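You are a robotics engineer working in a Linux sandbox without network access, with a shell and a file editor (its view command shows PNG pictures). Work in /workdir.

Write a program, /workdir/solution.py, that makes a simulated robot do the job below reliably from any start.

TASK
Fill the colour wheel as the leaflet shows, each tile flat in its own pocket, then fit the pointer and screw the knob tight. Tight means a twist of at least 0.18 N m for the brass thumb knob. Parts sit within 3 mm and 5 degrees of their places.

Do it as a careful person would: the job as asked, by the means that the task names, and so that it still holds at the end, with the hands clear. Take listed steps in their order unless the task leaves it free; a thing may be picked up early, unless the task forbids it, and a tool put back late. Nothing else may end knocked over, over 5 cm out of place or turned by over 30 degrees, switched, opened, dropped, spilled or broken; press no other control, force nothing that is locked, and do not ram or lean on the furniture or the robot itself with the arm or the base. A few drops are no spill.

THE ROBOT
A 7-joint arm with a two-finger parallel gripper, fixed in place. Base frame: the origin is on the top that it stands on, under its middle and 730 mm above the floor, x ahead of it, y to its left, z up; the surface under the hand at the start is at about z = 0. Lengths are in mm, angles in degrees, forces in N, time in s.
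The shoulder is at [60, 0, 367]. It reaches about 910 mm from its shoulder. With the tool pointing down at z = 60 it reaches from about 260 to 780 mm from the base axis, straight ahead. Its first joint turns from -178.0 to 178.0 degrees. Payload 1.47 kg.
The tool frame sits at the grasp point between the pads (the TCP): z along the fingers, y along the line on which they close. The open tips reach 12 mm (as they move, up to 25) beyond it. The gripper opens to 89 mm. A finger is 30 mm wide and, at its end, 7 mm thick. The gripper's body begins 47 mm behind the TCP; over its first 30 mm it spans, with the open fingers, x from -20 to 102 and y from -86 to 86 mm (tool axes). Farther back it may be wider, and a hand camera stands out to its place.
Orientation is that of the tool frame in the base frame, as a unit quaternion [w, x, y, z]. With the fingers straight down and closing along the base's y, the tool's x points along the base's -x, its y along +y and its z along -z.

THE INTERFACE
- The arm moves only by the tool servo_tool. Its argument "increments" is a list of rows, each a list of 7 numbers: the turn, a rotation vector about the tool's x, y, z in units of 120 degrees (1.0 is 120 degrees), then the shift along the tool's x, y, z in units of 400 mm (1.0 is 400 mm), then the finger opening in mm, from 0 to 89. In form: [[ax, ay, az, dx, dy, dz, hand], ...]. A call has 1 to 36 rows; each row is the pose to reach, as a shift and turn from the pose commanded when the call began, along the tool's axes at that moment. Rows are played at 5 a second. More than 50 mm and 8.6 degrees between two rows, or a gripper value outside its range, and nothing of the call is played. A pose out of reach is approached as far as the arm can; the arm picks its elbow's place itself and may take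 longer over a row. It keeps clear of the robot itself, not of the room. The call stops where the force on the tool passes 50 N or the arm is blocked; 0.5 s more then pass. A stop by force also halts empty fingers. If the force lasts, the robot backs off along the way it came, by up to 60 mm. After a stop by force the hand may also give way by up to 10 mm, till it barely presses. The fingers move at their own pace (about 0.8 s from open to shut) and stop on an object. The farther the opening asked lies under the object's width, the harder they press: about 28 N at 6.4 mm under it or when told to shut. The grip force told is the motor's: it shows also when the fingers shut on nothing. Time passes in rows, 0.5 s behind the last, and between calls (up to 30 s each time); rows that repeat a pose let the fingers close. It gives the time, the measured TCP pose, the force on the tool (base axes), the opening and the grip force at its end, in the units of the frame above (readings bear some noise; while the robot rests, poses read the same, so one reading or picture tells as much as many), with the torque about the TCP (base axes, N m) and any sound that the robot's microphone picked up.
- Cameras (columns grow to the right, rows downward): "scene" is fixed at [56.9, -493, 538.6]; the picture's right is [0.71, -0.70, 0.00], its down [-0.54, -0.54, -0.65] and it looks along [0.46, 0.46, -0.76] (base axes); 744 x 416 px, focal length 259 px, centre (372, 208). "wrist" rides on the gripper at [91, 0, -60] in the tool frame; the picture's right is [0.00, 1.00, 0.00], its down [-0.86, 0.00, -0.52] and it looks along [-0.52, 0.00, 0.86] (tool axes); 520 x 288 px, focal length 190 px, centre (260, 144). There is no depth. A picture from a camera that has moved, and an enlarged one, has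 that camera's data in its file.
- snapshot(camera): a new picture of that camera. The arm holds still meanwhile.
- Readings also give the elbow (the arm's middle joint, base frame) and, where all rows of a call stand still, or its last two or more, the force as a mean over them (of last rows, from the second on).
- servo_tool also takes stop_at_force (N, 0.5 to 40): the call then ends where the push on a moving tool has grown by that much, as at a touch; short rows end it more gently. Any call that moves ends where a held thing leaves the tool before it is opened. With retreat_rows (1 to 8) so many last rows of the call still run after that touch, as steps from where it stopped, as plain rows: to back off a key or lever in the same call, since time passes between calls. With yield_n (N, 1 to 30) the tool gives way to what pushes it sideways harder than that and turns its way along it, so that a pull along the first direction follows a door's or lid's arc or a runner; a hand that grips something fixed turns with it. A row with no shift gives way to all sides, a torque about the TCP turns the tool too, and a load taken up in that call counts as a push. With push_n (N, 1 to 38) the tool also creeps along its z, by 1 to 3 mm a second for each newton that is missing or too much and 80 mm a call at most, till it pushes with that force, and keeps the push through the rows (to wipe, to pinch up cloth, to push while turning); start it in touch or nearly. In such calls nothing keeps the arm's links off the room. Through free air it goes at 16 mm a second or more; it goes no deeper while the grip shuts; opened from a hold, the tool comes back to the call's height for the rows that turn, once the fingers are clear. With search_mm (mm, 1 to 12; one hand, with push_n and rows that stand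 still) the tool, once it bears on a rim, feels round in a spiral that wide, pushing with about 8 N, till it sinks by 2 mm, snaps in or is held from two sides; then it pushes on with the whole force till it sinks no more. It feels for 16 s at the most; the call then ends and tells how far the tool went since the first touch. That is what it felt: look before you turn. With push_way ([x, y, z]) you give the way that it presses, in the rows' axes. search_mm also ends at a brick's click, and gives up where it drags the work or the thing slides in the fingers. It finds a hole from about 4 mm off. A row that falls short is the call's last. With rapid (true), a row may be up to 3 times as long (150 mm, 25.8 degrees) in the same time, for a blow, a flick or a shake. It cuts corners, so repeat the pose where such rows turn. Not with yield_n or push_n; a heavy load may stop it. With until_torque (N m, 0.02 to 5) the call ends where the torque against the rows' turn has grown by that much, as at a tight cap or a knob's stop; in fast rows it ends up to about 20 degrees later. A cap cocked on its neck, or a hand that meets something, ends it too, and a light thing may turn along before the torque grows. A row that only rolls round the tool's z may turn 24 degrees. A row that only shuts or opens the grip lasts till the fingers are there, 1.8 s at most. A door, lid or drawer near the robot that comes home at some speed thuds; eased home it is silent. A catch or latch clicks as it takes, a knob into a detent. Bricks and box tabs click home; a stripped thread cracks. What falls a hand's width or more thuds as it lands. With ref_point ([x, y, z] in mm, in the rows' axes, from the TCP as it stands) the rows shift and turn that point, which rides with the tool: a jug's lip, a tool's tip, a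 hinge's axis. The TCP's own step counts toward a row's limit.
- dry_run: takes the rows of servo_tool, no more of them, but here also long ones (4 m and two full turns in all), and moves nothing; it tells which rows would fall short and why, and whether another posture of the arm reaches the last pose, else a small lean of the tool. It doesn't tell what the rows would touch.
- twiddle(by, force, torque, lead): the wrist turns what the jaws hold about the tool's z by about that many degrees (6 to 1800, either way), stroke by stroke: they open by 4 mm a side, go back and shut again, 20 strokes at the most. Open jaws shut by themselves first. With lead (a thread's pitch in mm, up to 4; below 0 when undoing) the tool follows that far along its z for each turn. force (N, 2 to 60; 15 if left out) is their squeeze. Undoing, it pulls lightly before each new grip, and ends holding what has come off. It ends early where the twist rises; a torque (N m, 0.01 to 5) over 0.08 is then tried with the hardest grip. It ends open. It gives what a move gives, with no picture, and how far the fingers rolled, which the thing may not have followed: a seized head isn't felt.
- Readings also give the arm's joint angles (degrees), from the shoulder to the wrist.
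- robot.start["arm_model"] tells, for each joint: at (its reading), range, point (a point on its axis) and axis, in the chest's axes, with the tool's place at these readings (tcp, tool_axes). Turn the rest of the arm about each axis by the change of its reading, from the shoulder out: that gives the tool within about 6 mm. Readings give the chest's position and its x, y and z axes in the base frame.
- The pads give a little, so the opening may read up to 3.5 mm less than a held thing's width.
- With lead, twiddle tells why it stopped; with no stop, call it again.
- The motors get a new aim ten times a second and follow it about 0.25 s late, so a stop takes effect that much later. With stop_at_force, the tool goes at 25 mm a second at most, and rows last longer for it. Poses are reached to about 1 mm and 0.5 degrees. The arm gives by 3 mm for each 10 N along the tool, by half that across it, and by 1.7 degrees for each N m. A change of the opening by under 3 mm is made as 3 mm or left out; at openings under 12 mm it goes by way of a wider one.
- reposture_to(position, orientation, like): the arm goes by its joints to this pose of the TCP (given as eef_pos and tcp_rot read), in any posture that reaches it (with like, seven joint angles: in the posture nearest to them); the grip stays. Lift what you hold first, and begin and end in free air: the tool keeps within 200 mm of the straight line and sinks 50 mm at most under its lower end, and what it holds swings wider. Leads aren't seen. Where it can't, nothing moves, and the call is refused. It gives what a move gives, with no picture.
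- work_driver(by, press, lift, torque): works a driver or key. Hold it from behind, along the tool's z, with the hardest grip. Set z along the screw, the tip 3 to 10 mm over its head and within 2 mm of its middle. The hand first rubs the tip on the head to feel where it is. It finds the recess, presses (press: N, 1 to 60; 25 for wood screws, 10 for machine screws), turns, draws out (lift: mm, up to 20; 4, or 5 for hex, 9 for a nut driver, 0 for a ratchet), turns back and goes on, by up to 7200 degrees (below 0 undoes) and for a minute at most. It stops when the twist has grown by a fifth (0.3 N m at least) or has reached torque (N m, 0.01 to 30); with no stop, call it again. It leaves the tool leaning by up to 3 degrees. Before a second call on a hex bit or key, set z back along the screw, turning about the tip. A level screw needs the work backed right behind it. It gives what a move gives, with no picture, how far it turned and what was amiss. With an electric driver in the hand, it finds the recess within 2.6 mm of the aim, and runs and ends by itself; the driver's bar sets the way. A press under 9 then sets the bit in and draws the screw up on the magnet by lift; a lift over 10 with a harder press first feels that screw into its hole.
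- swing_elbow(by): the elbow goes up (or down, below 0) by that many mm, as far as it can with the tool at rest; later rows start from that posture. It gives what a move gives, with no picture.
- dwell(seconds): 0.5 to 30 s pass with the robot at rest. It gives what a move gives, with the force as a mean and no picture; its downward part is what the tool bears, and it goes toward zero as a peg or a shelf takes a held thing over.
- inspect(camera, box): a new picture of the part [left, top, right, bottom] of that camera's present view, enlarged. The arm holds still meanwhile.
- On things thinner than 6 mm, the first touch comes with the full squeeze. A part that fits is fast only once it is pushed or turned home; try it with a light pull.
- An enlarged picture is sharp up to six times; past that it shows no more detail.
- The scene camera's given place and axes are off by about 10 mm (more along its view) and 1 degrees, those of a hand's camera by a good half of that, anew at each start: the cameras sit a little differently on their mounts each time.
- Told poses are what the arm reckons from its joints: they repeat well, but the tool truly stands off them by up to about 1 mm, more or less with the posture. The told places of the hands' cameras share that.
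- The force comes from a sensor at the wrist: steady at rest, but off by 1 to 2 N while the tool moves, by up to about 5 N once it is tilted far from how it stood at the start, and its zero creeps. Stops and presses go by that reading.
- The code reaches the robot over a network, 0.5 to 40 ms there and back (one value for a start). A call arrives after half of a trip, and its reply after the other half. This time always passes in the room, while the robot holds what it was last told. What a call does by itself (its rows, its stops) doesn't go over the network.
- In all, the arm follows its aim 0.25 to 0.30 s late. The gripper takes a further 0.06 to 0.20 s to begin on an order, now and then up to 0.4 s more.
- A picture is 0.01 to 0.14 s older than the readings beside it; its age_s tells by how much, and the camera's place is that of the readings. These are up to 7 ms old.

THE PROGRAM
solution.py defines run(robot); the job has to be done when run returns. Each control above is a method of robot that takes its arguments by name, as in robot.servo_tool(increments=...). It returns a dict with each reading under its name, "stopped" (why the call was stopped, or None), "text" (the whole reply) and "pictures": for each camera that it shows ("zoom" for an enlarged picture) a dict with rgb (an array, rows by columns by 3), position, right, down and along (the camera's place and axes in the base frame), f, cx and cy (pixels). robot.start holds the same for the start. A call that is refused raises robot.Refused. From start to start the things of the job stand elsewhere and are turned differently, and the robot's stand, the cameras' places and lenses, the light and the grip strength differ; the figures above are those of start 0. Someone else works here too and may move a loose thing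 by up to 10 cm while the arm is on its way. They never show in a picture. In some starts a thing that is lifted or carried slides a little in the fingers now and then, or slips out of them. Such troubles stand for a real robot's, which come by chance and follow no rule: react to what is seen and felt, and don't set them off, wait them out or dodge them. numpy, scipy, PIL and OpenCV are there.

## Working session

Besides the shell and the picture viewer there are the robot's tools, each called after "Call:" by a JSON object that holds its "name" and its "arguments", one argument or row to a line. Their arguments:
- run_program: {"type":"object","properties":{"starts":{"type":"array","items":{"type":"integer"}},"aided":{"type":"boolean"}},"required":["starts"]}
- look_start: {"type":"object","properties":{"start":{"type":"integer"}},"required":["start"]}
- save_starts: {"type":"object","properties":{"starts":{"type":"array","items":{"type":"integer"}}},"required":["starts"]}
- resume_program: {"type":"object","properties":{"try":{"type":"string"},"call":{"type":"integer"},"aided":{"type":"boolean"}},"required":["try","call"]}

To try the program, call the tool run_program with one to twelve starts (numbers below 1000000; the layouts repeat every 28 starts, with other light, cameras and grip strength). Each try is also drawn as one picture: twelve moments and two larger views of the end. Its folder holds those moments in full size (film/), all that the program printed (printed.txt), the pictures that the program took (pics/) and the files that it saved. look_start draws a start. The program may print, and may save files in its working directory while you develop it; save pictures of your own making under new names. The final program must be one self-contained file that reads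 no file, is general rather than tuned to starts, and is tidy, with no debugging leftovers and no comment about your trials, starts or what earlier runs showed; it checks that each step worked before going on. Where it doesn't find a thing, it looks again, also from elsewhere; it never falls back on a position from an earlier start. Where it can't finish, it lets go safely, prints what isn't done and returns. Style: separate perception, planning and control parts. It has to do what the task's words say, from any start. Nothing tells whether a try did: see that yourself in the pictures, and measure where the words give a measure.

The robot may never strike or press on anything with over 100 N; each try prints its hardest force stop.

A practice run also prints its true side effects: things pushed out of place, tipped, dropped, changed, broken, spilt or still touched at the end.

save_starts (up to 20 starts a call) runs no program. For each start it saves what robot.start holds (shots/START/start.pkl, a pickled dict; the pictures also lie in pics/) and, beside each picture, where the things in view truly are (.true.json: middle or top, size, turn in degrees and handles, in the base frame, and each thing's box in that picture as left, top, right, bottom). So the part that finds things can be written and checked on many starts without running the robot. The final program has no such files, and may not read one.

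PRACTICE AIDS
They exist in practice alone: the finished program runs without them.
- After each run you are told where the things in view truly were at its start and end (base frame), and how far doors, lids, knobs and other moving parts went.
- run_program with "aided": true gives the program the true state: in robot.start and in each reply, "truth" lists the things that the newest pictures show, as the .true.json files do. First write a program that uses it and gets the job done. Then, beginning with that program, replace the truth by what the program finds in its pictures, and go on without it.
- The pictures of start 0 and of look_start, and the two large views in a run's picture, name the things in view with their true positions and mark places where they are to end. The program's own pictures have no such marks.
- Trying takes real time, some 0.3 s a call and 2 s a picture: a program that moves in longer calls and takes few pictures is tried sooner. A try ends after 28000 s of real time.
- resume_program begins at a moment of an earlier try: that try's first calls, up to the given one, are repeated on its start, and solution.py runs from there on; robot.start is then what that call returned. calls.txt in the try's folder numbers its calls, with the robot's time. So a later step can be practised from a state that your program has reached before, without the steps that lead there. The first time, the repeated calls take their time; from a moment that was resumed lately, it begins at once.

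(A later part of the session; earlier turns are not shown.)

```bash
cd /workdir; cat dev/src/50_*
```

```text
# ======================================================================================
# Control
# ======================================================================================

GIVE = 0.3                 # how far the arm gives for each newton along the tool


class Hand:
    """Moves the tool, works the fingers and takes pictures."""

    def __init__(self, robot, arm):
        self.robot, self.arm = robot, arm
        self.read(robot.start)
        self.aim, self.asked_opening = self.tool, self.opening
        self.lens = robot.start["pictures"]["wrist"]
        self.told_mount = inv(self.tool) @ camera_pose(self.lens)
        self.mount_error = np.eye(4)

    @property
    def mount(self):
        return self.told_mount @ self.mount_error

    @property
    def twist(self):
        """How far the upper arm is rolled away from its plain posture."""
        return abs(self.joints[2])

    def read(self, reply):
        rotation = Rotation.from_quat(np.roll(reply["tcp_rot"], -1))
        self.tool = pose(rotation.as_matrix(), reply["eef_pos"])
        self.opening, self.joints = reply["opening"], np.array(reply["joint angles"])
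        self.force, self.torque = np.array(reply["wrist_force"]), np.array(reply["wrist_torque"])
        return reply

    def rows(self, poses):
        steps = [difference(self.aim, target) for target in poses]
        return [[*(step[3:] / 120).tolist(), *(step[:3] / 400).tolist(), float(self.asked_opening)]
                for step in steps]

    def play(self, poses, **options):
        """Plays the poses as rows, in as many calls as needed; returns why it stopped, if it did."""
        while poses:
            near = itertools.takewhile(lambda target: apart(self.aim, target)[1] < 160, poses[:36])
            count = len(list(near))
            reply = self.read(self.robot.servo_tool(increments=self.rows(poses[:count]), **options))
            self.aim, poses = poses[count - 1], poses[count:]
            distance, angle = apart(self.aim, self.tool)
            if reply["stopped"] or distance > 4 or angle > 2.5:
                self.aim = self.tool
                return reply["stopped"] or "fell short"
        self.aim = self.aim @ nudge(0.25 * difference(self.aim, self.tool))
        return None

    def follow(self, poses, opening=None):
        """Moves through free air and comes to rest."""
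        self.asked_opening = self.asked_opening if opening is None else opening
        stopped = self.play(poses + poses[-1:])
        if stopped:
            raise Setback(f"a move ended early: {stopped}")

    def move(self, goal, opening=None):
        self.follow(steps_between(self.aim, goal), opening)

    def feel(self, goal, speed=20.0, force=4.0):
        """Moves towards the goal at so many mm a second; returns whether something was touched."""
        return self.play(steps_between(self.aim, goal, longest=speed / 5), stop_at_force=force) is not None

    def set_opening(self, opening):
        self.asked_opening = opening
        self.play([self.aim] * 3)

    def settle(self, rise=0.3):
        """Draws back by this much along the fingers and takes the pose reached as the new aim."""
        self.read(self.robot.servo_tool(increments=self.rows([self.aim @ shift(z=-rise)] * 3)))
        self.aim = self.tool

    def search(self, radius, force=8.0):
        """Presses a load on an edge and feels round until it sinks; returns how far it sank."""
        height = self.tool[2, 3]
        self.read(self.robot.servo_tool(increments=self.rows([self.aim] * 3), push_n=force, search_mm=radius))
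        self.settle(GIVE * force)
        return height - self.tool[2, 3]

    def roll(self, angle, speed=60.0, **options):
        """Turns the tool about its own axis at so many degrees a second; returns why it stopped, if it did."""
        turns = np.linspace(0, angle / 120, int(np.ceil(abs(angle) / (speed / 5))) + 1)[1:]
        rows = [[0, 0, part, 0, 0, 0, float(self.asked_opening)] for part in turns.tolist()]
        reply = self.read(self.robot.servo_tool(increments=rows + rows[-1:], **options))
        self.aim = self.tool
        return reply["stopped"]

    def twiddle(self, angle, torque):
        """Turns a knob stroke by stroke until it resists with this torque; returns whether it does."""
        reply = self.read(self.robot.twiddle(by=angle, force=20, torque=torque, lead=THREAD_PITCH))
        self.asked_opening = self.opening
        self.settle()
        return "rose to the torque" in reply["text"]

    def weigh(self):
        """The upward force on the tool at rest."""
        return self.read(self.robot.dwell(seconds=0.5))["mean force"][2]

    def straighten(self, goal=None):
        """Brings the arm into its plain elbow-up posture, with the tool at goal or where it is."""
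        goal = self.tool if goal is None else goal
        joints = self.arm.inverse(goal[None])[0][0]
        try:
            reply = self.read(self.robot.reposture_to(
                position=goal[:3, 3].tolist(), like=joints.tolist(),
                orientation=np.roll(Rotation.from_matrix(goal[:3, :3]).as_quat(), 1).tolist()))
        except self.robot.Refused:
            return
        self.aim = self.tool if reply["stopped"] else goal

    def look(self, target=None, height=None):
        """A view from the hand camera, enlarged to show this many mm about the target if given."""
        if target is None:
            picture = self.robot.snapshot(camera="wrist")["pictures"]["wrist"]
        else:
            lens = self.lens
            size = np.array(lens["rgb"].shape[1::-1])
            local = apply(inv(self.tool @ self.mount), target)
            middle = lens["f"] * local[:2] / local[2] + (lens["cx"], lens["cy"])
            half = size / 2 * np.clip(lens["f"] * height / local[2] / size[1], 1 / 6, 1)
            middle = np.clip(middle, half, size - half)
            box = np.round(np.r_[middle - half, middle + half]).astype(int).tolist()
            picture = self.robot.inspect(camera="wrist", box=box)["pictures"]["zoom"]
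        return View(picture, self.tool @ self.mount, self.tool, self.opening)

    def look_from_scene(self):
        picture = self.robot.snapshot(camera="scene")["pictures"]["scene"]
        return View(picture, camera_pose(picture))
```

```bash
cd /workdir; cat dev/src/60_*
```

```text
# ======================================================================================
# The job
# ======================================================================================

ATTEMPTS = 8
# Places to look at, in the mat's frame: along its middle, along its near side, and beyond.
SURVEY = [(-420, 0), (-140, 0), (140, 0), (420, 0)]
WIDER_SURVEY = [(250, -200), (0, -190), (-250, -200), (-500, -150), (-380, 170), (380, 170), (500, -150)]
WRIST_SWING = 160.0        # how far the last joint is turned either way
TIGHT = 0.27               # the twist, in N m, that the knob is screwed to


def close_view(name):
    """From how far a part is viewed closely, and how many mm the picture's height spans."""
    return (260.0, 270.0) if name == "pointer" else (180.0, 140.0)


@dataclass
class Load:
    """The part in the hand, its pose in the tool frame, and its seat in the wheel's frame."""
    name: str
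    held: np.ndarray
    seat: np.ndarray = None


class Job:
    def __init__(self, robot):
        self.arm = Arm(robot.start)
        self.hand, self.planner = Hand(robot, self.arm), Planner(self.arm)
        self.site = self.load = self.left_at = None
        self.tried_grips, self.tried_sights = [], []

    # ---- Getting about and looking

    def spheres(self, opening=None):
        spheres = hand_spheres(opening or max(self.hand.opening, 14.0))
        if self.load is None:
            return spheres
        corners = apply(self.load.held, np.vstack(convex_pieces(self.load.name)))
        return np.vstack([spheres, np.c_[corners, np.ones(len(corners))]])

    def go(self, goal, opening, solids):
        """Follows a clear route, and undoes the twist that the arm took on if there is room for that."""
        spheres = self.spheres(opening)
        self.hand.follow(self.planner.route(self.hand.aim, goal, spheres, solids), opening)
        if self.hand.twist > 25 and (apply(goal, spheres[:, :3])[:, 2] - spheres[:, 3]).min() > 75:
            self.hand.straighten(goal)

    def travel(self, goal, opening=None, without=None):
        """Goes to the goal; an arm that is badly twisted goes by way of the open space above the table."""
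        solids = self.site.solids(without or (self.load and self.load.name))
        if self.hand.twist > 60:
            polar = self.arm.to_polar(self.hand.aim[None])
            polar[0, 1:] = 390, 300, np.clip(polar[0, 3], -90, 90), 0, 0
            self.go(self.arm.from_polar(polar)[0], None, solids)
        self.go(goal, opening, solids)

    def look_at(self, target, distance, height=None, slant=0.0, others=(), twist=None):
        """Takes the hand camera to where it shows the target, and a picture this many mm high."""
        opening = None if self.load else (89.0 if height is None else 60.0)
        twist = self.arm.to_polar(self.hand.aim[None])[0, 3] if twist is None else twist
        goal = self.planner.viewpoint(self.hand.mount, target, distance, slant, others, twist,
                                      self.spheres(opening), self.site.solids())
        self.travel(goal, opening)
        return self.hand.look(None if height is None else target, height)

    def on_mat(self, x, y):
        return apply(self.site.mat, (x, y, 0))

    # ---- The survey

    def take_bearings(self):
        """Finds the wheel and the mat from afar, and raises the arm into its working posture."""
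        scene = self.hand.look_from_scene()
        polar = self.arm.to_polar(self.hand.tool[None])
        polar[0, 1:3] = 360, 340
        self.hand.move(pose(self.hand.tool[:3, :3], self.arm.from_polar(polar)[0, :3, 3]), 89.0)
        polar[0, 3] = np.copysign(90, polar[0, 3])
        self.hand.straighten(self.arm.from_polar(polar)[0])
        for look in (lambda: scene, self.hand.look_from_scene, self.hand.look):
            view = look()
            wheel = find_wheel(view)
            if wheel is not None:
                self.site = Site(laid_flat(wheel, MAT_TOP), find_mat([view], wheel))
                return
        raise Setback("the wheel is not in sight")

    def calibrate(self):
        """Views the wheel from several poses to learn how the hand camera sits; returns the views."""
        site, views, guesses = self.site, [], []
        self.hand.mount_error = np.eye(4)
        side = np.copysign(1, self.arm.to_polar(self.hand.aim[None])[0, 3])
        for offset, distance, twist in ((0, 300, 90), (50, 200, 45), (0, 260, 0), (-50, 200, -45), (0, 300, -90)):
            target = apply(site.wheel, (0, 0, WALL_TOP)) + offset * site.mat[:3, 0]
            view = self.look_at(target, distance, twist=side * twist)
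            wheel = find_wheel(view)
            if wheel is not None:
                views, guesses, site.wheel = views + [view], guesses + [wheel], laid_flat(wheel, MAT_TOP)
        if len(views) < 4:
            raise Setback("the wheel showed in too few views")
        mount_error, wheel, shares = calibrate_mount(views, guesses)
        if min(shares) < 0.7:
            raise Setback("the views of the wheel disagree")
        self.hand.mount_error, site.wheel = mount_error, wheel
        for view in views:
            view.camera = view.camera @ mount_error
        return views

    def survey(self):
        if self.site is None:
            self.take_bearings()
        site, views = self.site, self.calibrate()
        site.mat = find_mat(views, site.wheel)
        site.leaflet, site.palette = find_leaflet(views, site.mat), Palette(views, site.mat)
        for view in views[::2]:
            site.note(view)
        for x, y in SURVEY:
            site.note(self.look_at(self.on_mat(x, y), 380))
        for x, y in WIDER_SURVEY:
            loose = site.loose()
            if len(loose) == len(PARTS) and max(sighting.doubt for sighting in loose.values()) < 3.5:
                break
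            self.glance(self.on_mat(x, y))

    def glance(self, target, slant=0.0):
        """Notes what lies round the target, if the camera can be brought there."""
        try:
            self.site.note(self.look_at(target, 300, slant=slant))
        except Setback as setback:
            print(f"could not look round: {setback}")

    # ---- Finding things again

    def relocate_wheel(self):
        site = self.site
        last = apply(site.wheel, (0, 0, WALL_TOP))
        for target, slant in ((last, 0), (last, 25), (self.on_mat(-120, 0), 0), (self.on_mat(120, 0), 0)):
            view = self.clear_of_parts(self.look_at(target, 330, slant=slant))
            wheel = find_wheel(view, site.fitted)
            if wheel is not None:
                site.wheel, _ = refine_wheel(view, laid_flat(wheel, MAT_TOP), site.fitted, (6, 4, 2))
                return
        raise Setback("the wheel is not in sight")

    def clear_of_parts(self, view):
        """The view without the held part and the fitted pointer, which hide walls of the wheel."""
        if self.load:
            view = view.without(convex_pieces(self.load.name), view.tool @ self.load.held)
        if "pointer" in self.site.fitted:
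            view = view.without(convex_pieces("pointer"), self.site.wheel @ seat_of("pointer"))
        return view

    def track_wheel(self, view, reaches):
        """The wheel's pose as this close view has it, or None if it is not where it was."""
        wheel, share = refine_wheel(self.clear_of_parts(view), self.site.wheel, self.site.fitted,
                                    reaches, (5, 5, 1, 0.2, 0.2, 3))
        if share < 0.55:
            return None
        self.site.wheel = laid_flat(wheel, MAT_TOP)
        return wheel

    def find(self, name):
        """A close sighting of a loose part: where it was last seen or let go, near there, or anywhere."""
        site, known = self.site, self.site.loose().get(name)
        places = [self.left_at] + ([known.blob.place] if known else [])
        for place in places + [self.on_mat(*spot) for spot in SURVEY + WIDER_SURVEY]:
            if place is not None:
                self.glance(place)
            known = site.loose().get(name)
            if known is not None:
                view = self.look_at(known.blob.place, *close_view(name))
                site.forget(known.blob.place)
                site.note(view)
                seen = site.loose().get(name)
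                if seen is not None and seen.blob.view is view:
                    self.left_at = None
                    return seen
        raise Setback(f"the {name} is not in sight")

    def measure(self, name):
        """The pose of a loose part, from views on as many sides as it takes to be sure of it."""
        blobs = [self.find(name).blob]
        place, part, share = blobs[0].place, None, 0.0
        above = blobs[0].view.eye - place
        for sides, slant in enumerate((45, 45, 45) if name == "knob" else (35, 35, 25), 1):
            view = self.look_at(place, *close_view(name), slant, [above] + self.tried_sights[-3:])
            self.tried_sights.append(view.eye - place)
            blob = best_blob_near(name, view, self.site.palette, self.site.wheel, place)
            blobs += [blob] if blob else []
            if len(blobs) > 1 and (sides == 3 or (blob and name != "knob")):
                part, share = measure_part(name, blobs, self.site.palette)
                if share > 0.85:
                    break
        if share < 0.6:
            raise Setback(f"the outline of the {name} is unclear")
        return laid_flat(part, part[2, 3]) if tilt_of(part) < (6 if name == "knob" else 3) else part

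    # ---- Picking up and setting down

    def pick(self, name):
        site, hand, handle = self.site, self.hand, handle_of(name)
        part = self.measure(name)
        spins = {"pointer": (0, 180), "knob": range(0, 360, 45) if tilt_of(part) < 1 else ()}.get(name, (0,))
        seats = [site.wheel @ seat_of(name) @ turn(z=spin) for spin in spins]
        grip, seat = self.planner.choose_grip(name, part, seats, site.solids(name), self.tried_grips)
        self.tried_grips.append(part @ grip)
        self.travel(part @ grip @ shift(z=-BACK_OFF), handle.width + 2 * FINGER_GAP, without=name)
        view = hand.look(apply(part, (0, 0, handle.height / 2)), 160 if name == "pointer" else 110)
        part, share = refine_lying(name, [view], site.palette, part, (3, 3, 0.3, 0.3, 0.3, 4))
        if share < 0.55:
            raise Setback(f"the {name} is no longer where it was")
        if hand.feel(part @ grip):
            raise Setback(f"the fingers met something on their way to the {name}")
        hand.set_opening(0.0)
        pinch = (0, 0, handle.height)
        offset = apply(inv(hand.tool) @ part, pinch) - apply(inv(grip), pinch)
        self.load = Load(name, shift(*offset * (1, 0, 1)) @ inv(grip), None if seat is None else inv(site.wheel) @ seat)
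        if not self.still_holds():
            raise Setback(f"the fingers shut to {hand.opening} mm on the {name}")
        site.forget(site.loose()[name].blob.place)
        if name == "pointer" and not site.pointer_rests:
            site.pointer_rests = [block(laid_flat(part, MAT_TOP), (-70, 70), (-15, 15), (0, 8))]

    def still_holds(self):
        return abs(self.hand.opening - handle_of(self.load.name).width + 0.5) < 3

    def check_load(self, view):
        """Measures how the load sits in the fingers, which may have changed on the way.

        The knob mirrors the fingers, so its outline cannot show a large slide; a touch does that.
        """
        load, palette = self.load, self.site.palette
        held, share = refine_held(load.name, view, palette, load.held)
        if share < 0.8 and load.name != "knob":
            slid, slid_share = refine_held(load.name, view, palette, load.held, looseness=4)
            if slid_share > share + 0.05:
                held, share = slid, slid_share
        if share > 0.5:
            load.held = held
        elif load.name != "knob":
            load.seat = None
            raise Setback(f"it is unclear how the {load.name} sits in the fingers")

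    def let_go(self):
        """Opens the fingers a little and draws the hand back along them."""
        if self.load is not None:
            self.left_at = np.r_[(self.hand.tool @ self.load.held)[:2, 3], MAT_TOP]
        self.load = None
        self.hand.set_opening(max(self.hand.opening, 14.0) + FINGER_GAP)
        self.hand.move(self.hand.aim @ shift(z=-22))
        self.hand.move(self.hand.aim @ shift(z=-30), 60.0)

    def set_down(self):
        """Stands the load on a free patch of the mat."""
        site, hand, load = self.site, self.hand, self.load
        rest = self.planner.choose_rest(load.name, load.held, hand.tool[:3, 3], site.mat, site.solids(load.name))
        self.travel(shift(z=BACK_OFF) @ rest @ inv(load.held))
        if not hand.feel(shift(z=5) @ rest @ inv(load.held)):
            hand.feel(shift(z=-8) @ rest @ inv(load.held), speed=5.0, force=3.0)
        if (hand.tool @ load.held)[2, 3] > rest[2, 3] + 15:
            self.glance(rest[:3, 3])
            raise Setback(f"the {load.name} met something on its way down")
        self.let_go()

    # ---- Fitting

    def tool_at_seat(self, wheel, height):
        """The tool pose that holds the load this high over its seat."""
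        return wheel @ shift(z=height) @ self.load.seat @ inv(self.load.held)

    def height_over_seat(self, wheel):
        return (inv(wheel @ self.load.seat) @ self.hand.tool @ self.load.held)[2, 3]

    def sight_seat(self, span, reaches):
        """Measures the load and the wheel in one picture; returns the wheel's pose, or None."""
        view = self.hand.look(apply(self.hand.tool @ self.load.held, (0, 0, -span / 20)), span)
        self.check_load(view)
        return self.track_wheel(view, reaches)

    def bring_over_seat(self):
        """Carries the load to just above the pocket or the stud, wherever the wheel stands by then."""
        hand, load = self.hand, self.load
        low = handle_of(load.name).entry + 6
        high = max(CRUISE_HEIGHT + 2 - MAT_TOP - load.seat[2, 3], low + 8)
        for _ in range(3):
            self.travel(self.tool_at_seat(self.site.wheel, high))
            wheel = self.sight_seat(190, (8, 5, 3, 1.5))
            if wheel is not None:
                hand.move(self.tool_at_seat(wheel, high))
                if hand.feel(self.tool_at_seat(wheel, low), speed=25.0):
                    raise Setback(f"the {load.name} met something above its seat")
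                return
            self.relocate_wheel()
        raise Setback("the wheel does not stay in place")

    def touch_down(self):
        """Lines the load up by sight and lowers it to a light touch; returns the wheel's pose."""
        hand, name = self.hand, self.load.name
        entry = handle_of(name).entry
        wheel = self.sight_seat(170 if name == "pointer" else 110, (7, 4, 2, 1.2))
        if wheel is None:
            raise Setback("the wheel has moved")
        hand.move(self.tool_at_seat(wheel, entry + 4))
        hand.feel(self.tool_at_seat(wheel, entry - 7.5), speed=4.0, force=3.0)
        return wheel

    def lift_off(self, wheel, touched_at):
        """Raises a load that stayed on the edge; an early touch shows that it slid down in the fingers."""
        load, entry = self.load, handle_of(self.load.name).entry
        if touched_at > entry + 0.5:
            sight = (load.held - self.hand.mount)[:3, 3]
            load.held = shift(*sight * (entry - touched_at) / (self.hand.tool[2, :3] @ sight)) @ load.held
        self.hand.move(shift(z=max(entry + 5 - self.height_over_seat(wheel), 4)) @ self.hand.aim)

    def insert(self):
        """Works a tile into its pocket, or the pointer down the stud, and lets go.

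        A tile that will not go in is let go on the wall, where it either drops in or is taken anew.
        """
        name = self.load.name
        self.bring_over_seat()
        for tries_left in (2, 1, 0):
            wheel = self.touch_down()
            touched_at = self.height_over_seat(wheel)
            sank = self.hand.search(4.0) if touched_at > 1.2 else 0.0
            height = self.height_over_seat(wheel)
            if height < 2 or (height < 6 and sank > 3) or (height < 9 and not tries_left):
                return self.let_go()
            self.lift_off(wheel, touched_at)
        self.load.seat = None
        raise Setback(f"the {name} does not go in")

    def start_thread(self):
        """Works the knob on to the stud and turns it until a light pull shows that the thread holds it."""
        hand, load = self.hand, self.load
        self.bring_over_seat()
        for _ in range(3):
            hand.roll(-WRIST_SWING - hand.joints[6], speed=100.0)
            hand.settle()
            load.seat = seat_of("knob") @ turn(z=bearing((inv(self.site.wheel) @ hand.tool @ load.held)[:, 0]))
            unloaded = hand.weigh()
            wheel = self.touch_down()
            touched_at = self.height_over_seat(wheel)
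            hand.search(5.0)
            hand.roll(2 * WRIST_SWING, push_n=5)
            hand.settle(3.5)
            if hand.weigh() < unloaded - 2.5:
                hand.set_opening(2 * KNOB_RADIUS + FINGER_GAP)
                hand.settle()
                return self.let_go()
            self.lift_off(wheel, touched_at)
        load.seat = None
        raise Setback("the knob does not take the thread")

    def reach_for_knob(self):
        """Puts the open fingers round the knob on the stud, wherever the wheel stands by then."""
        hand, opening = self.hand, 2 * KNOB_RADIUS + 2 * FINGER_GAP

        def grip():
            knob = self.site.wheel @ seat_of("knob") @ shift(z=2.5)
            spin = bearing(knob[:2, 3] - self.arm.shoulder[:2]) + WRIST_SWING / 2
            return shift(*knob[:3, 3]) @ turn(z=spin) @ grips_on("knob")[0][0]

        for _ in range(3):
            self.travel(grip() @ shift(z=-BACK_OFF), opening)
            if self.track_wheel(hand.look(self.site.wheel[:3, 3], 230), (8, 5, 3, 1.5)) is not None:
                hand.move(grip() @ shift(z=-25))
                if hand.feel(grip()):
                    raise Setback("the fingers met something on their way to the knob")
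                return
            self.relocate_wheel()
        raise Setback("the wheel does not stay in place")

    def tighten(self):
        """Screws the knob down, lining the hand up anew every few turns."""
        for _ in range(6):
            self.reach_for_knob()
            tight = self.hand.twiddle(900, TIGHT)
            self.let_go()
            if tight:
                return
        raise Setback("the knob does not get tight")

    def sits_right(self, name, view):
        site = self.site
        site.fitted.append(name)
        wheel = self.track_wheel(view, (4, 2, 1.2))
        site.fitted.pop()
        if wheel is None:
            return False
        part, share = refine_seated(name, view, site.palette, wheel @ seat_of(name))
        distance, angle = apart(wheel @ seat_of(name), part)
        return share > 0.6 and distance < 2.2 and angle < 3.5

    def check_seated(self, name):
        """Looks at a part that was let go from where the hand is; in doubt, from another side too."""
        def middle():
            return apply(self.site.wheel @ seat_of(name), (0, 0, 8))

        distance, span = close_view(name)
        if not self.sits_right(name, self.hand.look(middle(), span)):
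            self.relocate_wheel()
            if not self.sits_right(name, self.look_at(middle(), distance, span, slant=40)):
                raise Setback(f"the {name} does not sit right")

    def fit(self, name):
        for _ in range(4):
            if self.load is None:
                self.pick(name)
            if self.load.seat is not None:
                break
            self.set_down()
        else:
            raise Setback(f"no grip on the {name} serves to fit it")
        if name == "knob":
            self.start_thread()
        else:
            self.insert()
            self.check_seated(name)
        self.site.fitted.append(name)
        self.tried_grips, self.tried_sights, self.left_at = [], [], None

    # ---- The whole

    def recover(self):
        """Gets the hand free after a setback."""
        if self.load is not None and not self.still_holds():
            self.let_go()
        elif self.hand.tool[2, 3] < CRUISE_HEIGHT + 20:
            self.hand.move(shift(z=15) @ self.hand.aim if self.load else self.hand.aim @ shift(z=-25))

    def persist(self, step, *arguments):
        for attempt in range(ATTEMPTS):
            try:
                if attempt:
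                    self.recover()
                return step(*arguments)
            except Setback as setback:
                print(f"setback: {setback}")
        raise Setback("too many setbacks")

    def stand_clear(self):
        if self.load is not None:
            self.set_down()
        if self.site is not None:
            self.look_at(self.site.wheel[:3, 3], 330)


def run(robot):
    job = Job(robot)
    try:
        job.persist(job.survey)
        for name in PARTS:
            job.persist(job.fit, name)
        job.persist(job.tighten)
    except Setback as setback:
        print(f"giving up: {setback}")
    job.persist(job.stand_clear)
    undone = job.site.unfitted() if job.site else PARTS
    print(f"not done: {', '.join(undone)}" if undone else "done: the wheel is full, the pointer on, the knob tight")
```

```bash
cd /workdir; cat dev/src/40_* dev/src/45_*
```

```text
# ======================================================================================
# Planning: reach and clearance
# ======================================================================================

DOWNWARD = turn(x=180)
ROW_SHIFT, ROW_TURN = 45.0, 8.0
CRUISE_HEIGHT = 100.0      # the hand and its load travel above this, and so above all loose things
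BACK_OFF = 40.0            # the length of the straight way in to a grip and out of it
FINGER_GAP = 11.0          # the room beside each finger on the way in
STEEPEST_LEAN = 55.0       # how far the tool may lean when it sets a part down
REGRIP_COST = 45.0         # what it costs to set a part down and take it again


class Arm:
    """The arm's kinematics, for many poses at once."""

    def __init__(self, start):
        model = start["arm_model"]
        chest = pose(np.array(start["chest axes"]).T, start["chest position"])
        self.rest = np.array(model["at"])
        self.limits = np.array(model["range"])
        self.points = apply(chest, model["point"])
        self.axes = unit(np.array(model["axis"]) @ chest[:3, :3].T)
        self.tool = chest @ pose(np.array(model["tool_axes"]).T, model["tcp"])
        self.shoulder = self.points[0]

    def forward(self, joints):
        """The tool's pose and each joint's point and axis."""
        rotation, offset = np.eye(3)[None], np.zeros((len(joints), 3))
        points, axes = [], []
        for angle, point, axis in zip(np.radians(joints - self.rest).T, self.points, self.axes):
            points.append(rotation @ point + offset)
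            axes.append(np.broadcast_to(rotation @ axis, offset.shape))
            rotation = rotation @ Rotation.from_rotvec(angle[:, None] * axis).as_matrix()
            offset = points[-1] - rotation @ point
        moved = np.tile(np.eye(4), (len(joints), 1, 1))
        moved[:, :3, :3], moved[:, :3, 3] = rotation, offset
        return moved @ self.tool, np.stack(points, 1), np.stack(axes, 1)

    def inverse(self, tools):
        """Elbow-up joint angles for these poses, the joints' points, and which are reached."""
        polar = self.to_polar(tools)
        joints = np.tile([0.0, 20, 0, 120, 0, 40, 0], (len(tools), 1))
        joints[:, 0], joints[:, 6] = polar[:, 0], -polar[:, 3]
        upright = 1e-4 * np.array([0, 0, 1, 0, 0.5, 0, 0])
        for _ in range(30):
            reached, points, axes = self.forward(joints)
            turned = tools[:, :3, :3] @ reached[:, :3, :3].transpose(0, 2, 1)
            error = np.c_[(tools - reached)[:, :3, 3] / 300, Rotation.from_matrix(turned).as_rotvec()]
            effect = np.concatenate([np.cross(axes, reached[:, None, :3, 3] - points) / 300, axes], 2)
            step = np.linalg.solve(effect @ effect.transpose(0, 2, 1) + np.diag(upright + 2e-3),
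                                   effect @ error[..., None] - (upright * np.radians(joints))[..., None])
            step = np.degrees(step[..., 0])
            joints += step / np.maximum(1, np.abs(step).max(axis=1, keepdims=True) / 20)
            joints = np.clip(joints, self.limits[:, 0], self.limits[:, 1])
        return joints, points, norm(error, axis=1) < 0.004

    def strain(self, joints):
        """A cost that grows as the arm nears its limits, stretches out or twists."""
        base, _, roll, elbow, forearm, _, hand = np.abs(joints.T)
        return (np.maximum(base - 125, 0) + np.maximum(elbow - 172, 0) * 2 + np.maximum(38 - elbow, 0) * 2
                + np.maximum(-35 - joints[:, 1], 0) + np.maximum(hand - 110, 0) * 0.5
                + hand * 0.02 + (roll + forearm) * 0.08)

    def to_polar(self, tools):
        """Bearing, radius and height about the shoulder, the hand's twist, and its lean."""
        offsets = tools[:, :2, 3] - self.shoulder[:2]
        bearings = bearing(offsets.T)
        local = Rotation.from_euler("z", -bearings[:, None], degrees=True).as_matrix() @ tools[:, :3, :3]
        lean = unit(np.cross(-UP, local[:, :, 2])) * angle_between(-UP, local[:, :, 2])[:, None]
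        upright = Rotation.from_rotvec(-lean, degrees=True).as_matrix() @ local
        return np.c_[bearings, norm(offsets, axis=1), tools[:, 2, 3],
                     bearing(upright[:, :, 0].T), lean[:, :2]]

    def from_polar(self, polar):
        around, radius, height, twist = polar[:, :4].T
        rotations = (Rotation.from_euler("z", around[:, None], degrees=True)
                     * Rotation.from_rotvec(np.c_[polar[:, 4:], 0 * around], degrees=True)
                     * Rotation.from_euler("z", twist[:, None], degrees=True))
        tools = np.tile(np.eye(4), (len(polar), 1, 1))
        tools[:, :3, :3] = rotations.as_matrix() @ DOWNWARD[:3, :3]
        tools[:, :3, 3] = np.c_[self.shoulder[0] + radius * np.cos(np.radians(around)),
                                self.shoulder[1] + radius * np.sin(np.radians(around)), height]
        return tools


@dataclass
class Solid:
    """A box about its pose whose sides are grown by a radius; with no width, a cylinder."""
    pose: np.ndarray
    half: tuple
    radius: float = 0.0

    def distance(self, points):
        beyond = np.abs((points - self.pose[:3, 3]) @ self.pose[:3, :3]) - self.half
        sideways = (norm(np.maximum(beyond[..., :2], 0), axis=-1)
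                    + np.minimum(beyond[..., :2].max(axis=-1), 0) - self.radius)
        return (np.hypot(np.maximum(sideways, 0), np.maximum(beyond[..., 2], 0))
                + np.minimum(np.maximum(sideways, beyond[..., 2]), 0))


def block(frame, xs, ys, zs):
    low, high = np.array([xs, ys, zs], float).T
    return Solid(frame @ shift(*(low + high) / 2), tuple((high - low) / 2))


def cylinder(frame, radius, bottom, top):
    return Solid(frame @ shift(z=(bottom + top) / 2), (0, 0, (top - bottom) / 2), radius)


TABLE = block(np.eye(4), (-2000, 2000), (-2000, 2000), (-100, 0))
ROBOT_STAND = [block(np.eye(4), (-140, 140), (-135, 225), (70, 104)), cylinder(np.eye(4), 112, 0, 75),
               cylinder(shift(60, 0), 78, 100, 440), cylinder(shift(-100, 190), 50, 100, 1000)]


def wheel_solids(wheel):
    return [cylinder(wheel, WHEEL_RADIUS, 0, WALL_TOP), cylinder(wheel, PILLAR_RADIUS, 0, PILLAR_TOP),
            cylinder(wheel, STUD_RADIUS, 0, STUD_TOP)]


def part_solids(name, placed, doubt=0.0):
    if name == "pointer":
        return [block(placed, (-BLADE_LENGTH, BLADE_LENGTH), (-7 - doubt, 7 + doubt), (0, BLADE_THICKNESS)),
                cylinder(placed, HUB_RADIUS + doubt, 0, HUB_HEIGHT)]
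    if name == "knob":
        return [cylinder(placed, KNOB_RADIUS + doubt, 0, KNOB_HEIGHT)]
    return [cylinder(placed, 22 + doubt, 0, TILE_THICKNESS), cylinder(placed, PEG_RADIUS + doubt, 0, PEG_TOP)]


def leaflet_solid(leaflet, mat):
    """The leaflet with its stand; if it has not been seen, all the space where it may be."""
    if leaflet is None:
        return block(mat @ shift(0, MAT_SIZE[1] / 2 + 15, -MAT_TOP) @ turn(x=LEAFLET_LEAN),
                     (-290, 290), (0, LEAFLET_SIZE[1] + 25), (-250, 0))
    half = LEAFLET_SIZE[0] / 2 + 5
    return block(leaflet, (-half, half), (-10, LEAFLET_SIZE[1] + 5), (-250, 4))


def mat_solids(mat):
    """The mat, and the space well beyond it, where walls and other desk things may stand."""
    x, y = np.array(MAT_SIZE) / 2
    far, up = 2000, (-100, 2000)
    solids = [block(mat, (-x, x), (-y, y), (-MAT_TOP, 0)), block(mat, (-far, far), (y + 210, far), up)]
    for end in (mat, mat @ np.diag([-1.0, 1, 1, 1])):
        solids += [block(end, (x + 260, far), (-far, far), up), block(end, (x + 80, far), (y + 90, far), (0, 200))]
    return solids


def steps_between(start, end, longest=ROW_SHIFT, widest=ROW_TURN):
    """Poses along the straight way from start to end, no more than one row apart."""
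    step = difference(start, end)
    count = int(np.ceil(max(norm(step[:3]) / longest, norm(step[3:]) / widest, 1e-3)))
    return [start @ nudge(step * k / count) for k in range(1, count + 1)]


def sight_room(target, directions):
    """How far the lines of sight that leave a target in these directions pass from the robot's stand."""
    heights = np.array([90.0, 110, 160, 220, 300])[:, None, None] - target[2]
    points = target + directions * heights / np.maximum(directions[:, 2:], 0.2)
    return np.min([solid.distance(points) for solid in ROBOT_STAND], axis=(0, 1))


def grips_on(name):
    """The tool poses, in a part's frame, that pinch its handle; and by how much each is pitched."""
    handle = handle_of(name)
    spins = (0, 180) if name == "pointer" else range(0, 360, 10)
    pitches = (0, 15, -15, 30, -30) + {"pointer": (), "knob": (45, 60, 75, 90, 125)}.get(name, (-38, 45))
    grips = []
    for spin, pitch in itertools.product(spins, pitches):
        sine, cosine = np.sin(np.radians(pitch)), np.cos(np.radians(pitch))
        depth = (handle.finger_room - (15 - 10 * abs(sine)) * abs(sine)) / cosine if pitch < 60 else 0.0
        depth = max(depth, 6.0)
        grips.append(shift(z=handle.height) @ turn(z=spin) @ DOWNWARD @ turn(y=pitch)
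                     @ shift(10 * sine, 0, depth - finger_tip(handle.width)))
    return np.array(grips), np.tile(pitches, len(spins))


class Planner:
    """Chooses poses and routes that the arm reaches and that keep clear of the given solids."""

    def __init__(self, arm):
        self.arm = arm

    def assess(self, tools, spheres, solids):
        """For each tool pose: the room between each solid and the spheres or the arm, and the strain."""
        joints, points, reached = self.arm.inverse(tools)
        centres = spheres[:, :3] @ tools[:, :3, :3].transpose(0, 2, 1) + tools[:, None, :3, 3]
        forearm = [points[:, 3] + (points[:, 4] - points[:, 3]) * part for part in (0, 0.5, 0.75, 1)]
        centres = np.concatenate([centres, np.stack(forearm + [points[:, 6]], 1)], 1)
        radii = np.r_[spheres[:, 3], 90, 55, 55, 55, 55]
        rooms = np.stack([(solid.distance(centres) - radii).min(axis=1) for solid in solids], 1)
        return rooms, np.where(reached, self.arm.strain(joints), np.inf)

    def viewpoint(self, mount, target, distance, slant, others, twist, spheres, solids):
        """A tool pose that shows the target above the fingers.

        The line of sight is about slant off the vertical and keeps away from the other directions.
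        """
        sight = (mount @ turn(x=12))[:3, 2]
        leans = [(0, 0)] + [point[:2] for lean in (12, 24, 36, 48) for point in ring(lean, count=8)]
        offset = np.asarray(target[:2]) - self.arm.shoulder[:2]
        polar = np.array([(bearing(offset), 1, 0, spin, *lean)
                          for spin in np.arange(-120, 121, 15) for lean in leans])
        costs, poses = [], []
        for scale in (1.0, 1.3, 1.7):
            tools = self.arm.from_polar(polar)
            backwards = -tools[:, :3, :3] @ sight
            tools[:, :3, 3] = target + backwards * distance * scale - tools[:, :3, :3] @ mount[:3, 3]
            crowding = sum(np.maximum(slant + 5 - angle_between(backwards, other), 0) for other in others)
            poses.append(tools)
            costs.append(np.abs(angle_between(backwards, UP) - slant) + 2 * crowding
                         + 2 * np.maximum(35 - sight_room(target, backwards), 0)
                         + 0.5 * norm(polar[:, 4:], axis=1) + 40 * (scale - 1)
                         + 0.15 * np.abs(self.arm.to_polar(tools)[:, 3] - twist))
        poses, costs = np.concatenate(poses), np.concatenate(costs)
        best, best_cost = None, np.inf
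        for batch in np.array_split(np.argsort(costs), 20):
            if costs[batch[0]] >= best_cost:
                break
            rooms, strain = self.assess(poses[batch], spheres, solids)
            totals = np.where(rooms.min(axis=1) > 15, costs[batch] + strain, np.inf)
            if totals.min() < best_cost:
                best, best_cost = poses[batch[totals.argmin()]], totals.min()
        if best is None:
            raise Setback(f"no pose to look at {np.round(target)} from")
        return best

    def work_cost(self, tools, opening, solids, rise=5):
        """What it costs to work at each of these poses, drawn back from it, and raised above it."""
        stations = np.concatenate([tools, tools @ shift(z=-BACK_OFF), shift(z=rise) @ tools])
        rooms, strain = self.assess(stations, hand_spheres(opening), solids)
        costs = np.where(rooms.min(axis=1) > 1, strain + np.maximum(10 - rooms, 0).sum(axis=1), np.inf)
        return costs.reshape(3, -1).max(axis=0)

    def choose_grip(self, name, part, seats, solids, tried):
        """The best grip on a part, and the seat it serves: None if it needs a second grip.

        Tool poses that were tried before are shunned, and make one more regrip less welcome.
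        """
        grips, pitches = grips_on(name)
        width, tools = handle_of(name).width, part @ grips
        picking = self.work_cost(tools, width + 2 * FINGER_GAP, solids) + 0.4 * np.abs(pitches)
        for tool in tried:
            if norm(tool[:3, 3] - part[:3, 3]) < 60:
                picking += 0.4 * np.maximum(50 - angle_between(tools[:, :3, 0], tool[:3, 0]), 0)
        if not np.isfinite(picking).any():
            raise Setback(f"no grip on the {name} is in reach")
        steady = np.abs(pitches) <= (0 if name == "knob" else 30)
        placing = np.full((len(seats) + 1, len(grips)), np.inf)
        placing[-1] = REGRIP_COST * (10 if name == "pointer" else 1 + len(tried))
        for row, seat in enumerate(seats):
            placing[row, steady] = (self.work_cost(seat @ grips[steady], width + FINGER_GAP, solids, rise=70)
                                    + 3 * np.maximum(np.abs(pitches[steady]) - 15, 0))
        seat, grip = np.unravel_index((picking + placing).argmin(), placing.shape)
        return grips[grip], (*seats, None)[seat]

    def choose_rest(self, name, held, near, mat, solids):
        """A pose on a free patch of the mat where a held part can be set down and taken again.

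        The part stands as upright there as the grip allows.
        """
        corners, fingers = np.vstack(convex_pieces(name)), held[2, :3]
        lean = turn(*unit(np.cross(fingers, -UP)) * max(angle_between(fingers, -UP) - STEEPEST_LEAN, 0))
        lean = shift(z=-apply(lean, corners)[:, 2].min()) @ lean
        reach = norm(corners[:, :2], axis=1).max() + (12 if tilt_of(lean) < 1 else 40)
        spots = level_grid((0, 0), 420, 20, 0).reshape(-1, 3)
        spots = apply(mat, spots[(np.abs(spots[:, :2]) < np.array(MAT_SIZE) / 2 - reach).all(axis=1)])
        standing = [solid for solid in solids if solid.pose[2, 3] > MAT_TOP]
        room = np.min([solid.distance(spots + 5 * UP) for solid in standing], axis=0)
        radius = norm(spots[:, :2] - self.arm.shoulder[:2], axis=1)
        costs = (3 * np.maximum(reach - room, 0) + 0.2 * np.maximum(np.abs(radius - 450) - 130, 0)
                 + 0.01 * norm(spots - near, axis=1))
        choices = list(itertools.product(np.argsort(costs)[:25], range(0, 360, 30)))
        rests = np.array([shift(*spots[spot]) @ turn(z=spin) @ lean for spot, spin in choices])
        totals = (self.work_cost(rests @ inv(held), handle_of(name).width + 2 * FINGER_GAP, solids)
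                  + [costs[spot] for spot, _ in choices])
        if not np.isfinite(totals).any():
            raise Setback(f"no place to set the {name} down")
        return rests[totals.argmin()]

    def route(self, start, goal, spheres, solids):
        """The rows of a short way from start to goal, at cruising height and clear of the solids."""
        first, last = self.arm.to_polar(np.array([start, goal]))
        cruise = CRUISE_HEIGHT + max((spheres[:, 3] - spheres[:, :3] @ end[2, :3]).max() for end in (start, goal))
        top = max(first[2], last[2], cruise)
        heights = sorted({cruise, top, top + 40, top + 100, max(top, 340)})
        shapes = itertools.product(heights, (0, 0.5, 1), (0, 80, -80), (0, 70))
        routes = [self.trace(first, last, *shape) for shape in shapes]
        lengths = [np.r_[0, np.cumsum(norm(np.diff(route[:, :3, 3], axis=0), axis=1))] for route in routes]
        effort = [length[-1] + 3 * route[:, 2, 3].max() for length, route in zip(lengths, routes)]
        best, least_lack = None, 8.0
        for index in np.argsort(effort, kind="stable"):
            route, length = routes[index], lengths[index][:, None]
            rooms, strain = self.assess(route, spheres, solids)
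            wanted = np.minimum(rooms[0] + 0.1 * length, rooms[-1] + 0.1 * (length[-1] - length))
            lack = np.max(np.minimum(wanted, 12) - 2 - rooms) if np.isfinite(strain[1:]).all() else np.inf
            if lack < least_lack:
                best, least_lack = route, lack
            if lack <= 0:
                break
        if best is None:
            raise Setback(f"no clear way to {np.round(goal[:3, 3])}")
        return self.thin_out(best)

    def trace(self, first, last, height, curve, bow, stand_off):
        """Close poses that rise to a height, cross over and come down.

        The crossing is straight at curve 0 and goes round the arm's base at 1, bowed outwards by bow.
        An end near the base is left or reached from stand_off farther out.
        """
        lifted, arrived = first.copy(), last.copy()
        for end in (lifted, arrived):
            end[1] += stand_off * (end[1] < 330)
            end[2] = max(end[2], height)
        ends = self.arm.from_polar(np.array([lifted, arrived]))
        count = int(max(apart(*ends)[0] / 12, np.abs(arrived - lifted)[[0, 3, 4, 5]].sum() / 2.5)) + 2
        part = np.linspace(0, 1, count)[:, None]
        across = lifted + (arrived - lifted) * part
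        straight = self.arm.to_polar(ends[0] + (ends[1] - ends[0]) * part[..., None])
        straight[:, 0] = np.unwrap(straight[:, 0], period=360)
        if abs(straight[-1, 0] - arrived[0]) > 180:
            curve = 1
        across[:, :2] = curve * across[:, :2] + (1 - curve) * straight[:, :2]
        across[:, 1] += bow * np.sin(np.pi * part[:, 0]) * min(1, count / 15)
        rise = np.linspace(first, lifted, int(norm(lifted - first) / 12) + 2)
        fall = np.linspace(arrived, last, int(norm(last - arrived) / 12) + 2)
        return self.arm.from_polar(np.vstack([rise, across, fall]))

    @staticmethod
    def thin_out(route):
        """Keeps poses a row apart, and the doubled ones that mark the corners."""
        rows = [route[0]]
        for here, onward in zip(route[1:], route[2:]):
            distance, angle = apart(rows[-1], onward)
            corner = max(apart(here, onward)) < 1e-3 and max(apart(rows[-1], here)) > 1e-3
            if distance > ROW_SHIFT or angle > ROW_TURN or corner:
                rows += [here] * (2 if corner else 1)
        return rows[1:] + [route[-1]]


class Site:
    """What is known of the things on the table, and the solids that they put in the way."""

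    def __init__(self, wheel, mat):
        self.wheel, self.mat = wheel, mat
        self.leaflet = self.palette = None
        self.fitted, self.sightings, self.pointer_rests = [], [], []

    def unfitted(self):
        return [name for name in PARTS if name not in self.fitted]

    def loose(self):
        return assign_parts(self.unfitted(), self.sightings)

    def solids(self, without=None):
        solids = [TABLE, *ROBOT_STAND, *wheel_solids(self.wheel), *mat_solids(self.mat),
                  leaflet_solid(self.leaflet, self.mat), *self.pointer_rests]
        for name in self.fitted:
            solids += part_solids(name, self.wheel @ seat_of(name))
        for name, sighting in self.loose().items():
            if name != without:
                placed = shift(*sighting.blob.place[:2], MAT_TOP) @ turn(z=bearing(sighting.pose[:, 0]))
                solids += part_solids(name, placed, doubt=6.0)
        return solids

    def is_open_to(self, view, place):
        """Whether a loose part could lie at this place and be seen there from above."""
        x, y, _ = apply(inv(self.mat), place)
        sight = view.eye - place
        line = place + sight * np.linspace(0, 0.8, 40)[:, None]
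        return (abs(x) < MAT_SIZE[0] / 2 + 200 and abs(y + 50) < MAT_SIZE[1] / 2 + 200
                and norm(place[:2]) > 125 and place[0] > min(0, 100 - abs(place[1]) * 0.8)
                and angle_between(sight, UP) < 58 and sight_room(place, unit(sight)[None])[0] > 0
                and leaflet_solid(self.leaflet, self.mat).distance(line).min() > -5)

    def accepts(self, name, blob):
        """Whether a patch can be this loose part, and is not what is already in the wheel."""
        taken = [*self.fitted, "yellow"] if name == "knob" else self.fitted
        seats = [apply(self.wheel @ seat_of(other), (5, 0, TILE_THICKNESS)) for other in taken
                 if other in TILE_COLOURS and name != "pointer"]
        middle = blob.view.project(blob.place)
        return self.is_open_to(blob.view, blob.place) and all(
            norm(blob.view.back_project(middle, seat[2]) - seat) > 20 for seat in seats)

    def note(self, view):
        """Replaces what was known of the patch of table that a view shows well by what it shows now."""
        def shown(place):
            around = view.project(place + ring(45.0, count=8))
            return view.shows(around[None]).all() and self.is_open_to(view, place)

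        self.sightings = [sighting for sighting in self.sightings if not shown(sighting.blob.place)]
        self.sightings += sight_parts(self.unfitted(), view, self.palette, self.wheel, self.accepts)

    def forget(self, place):
        self.sightings = [sighting for sighting in self.sightings if norm(sighting.blob.place - place) > 30]
```

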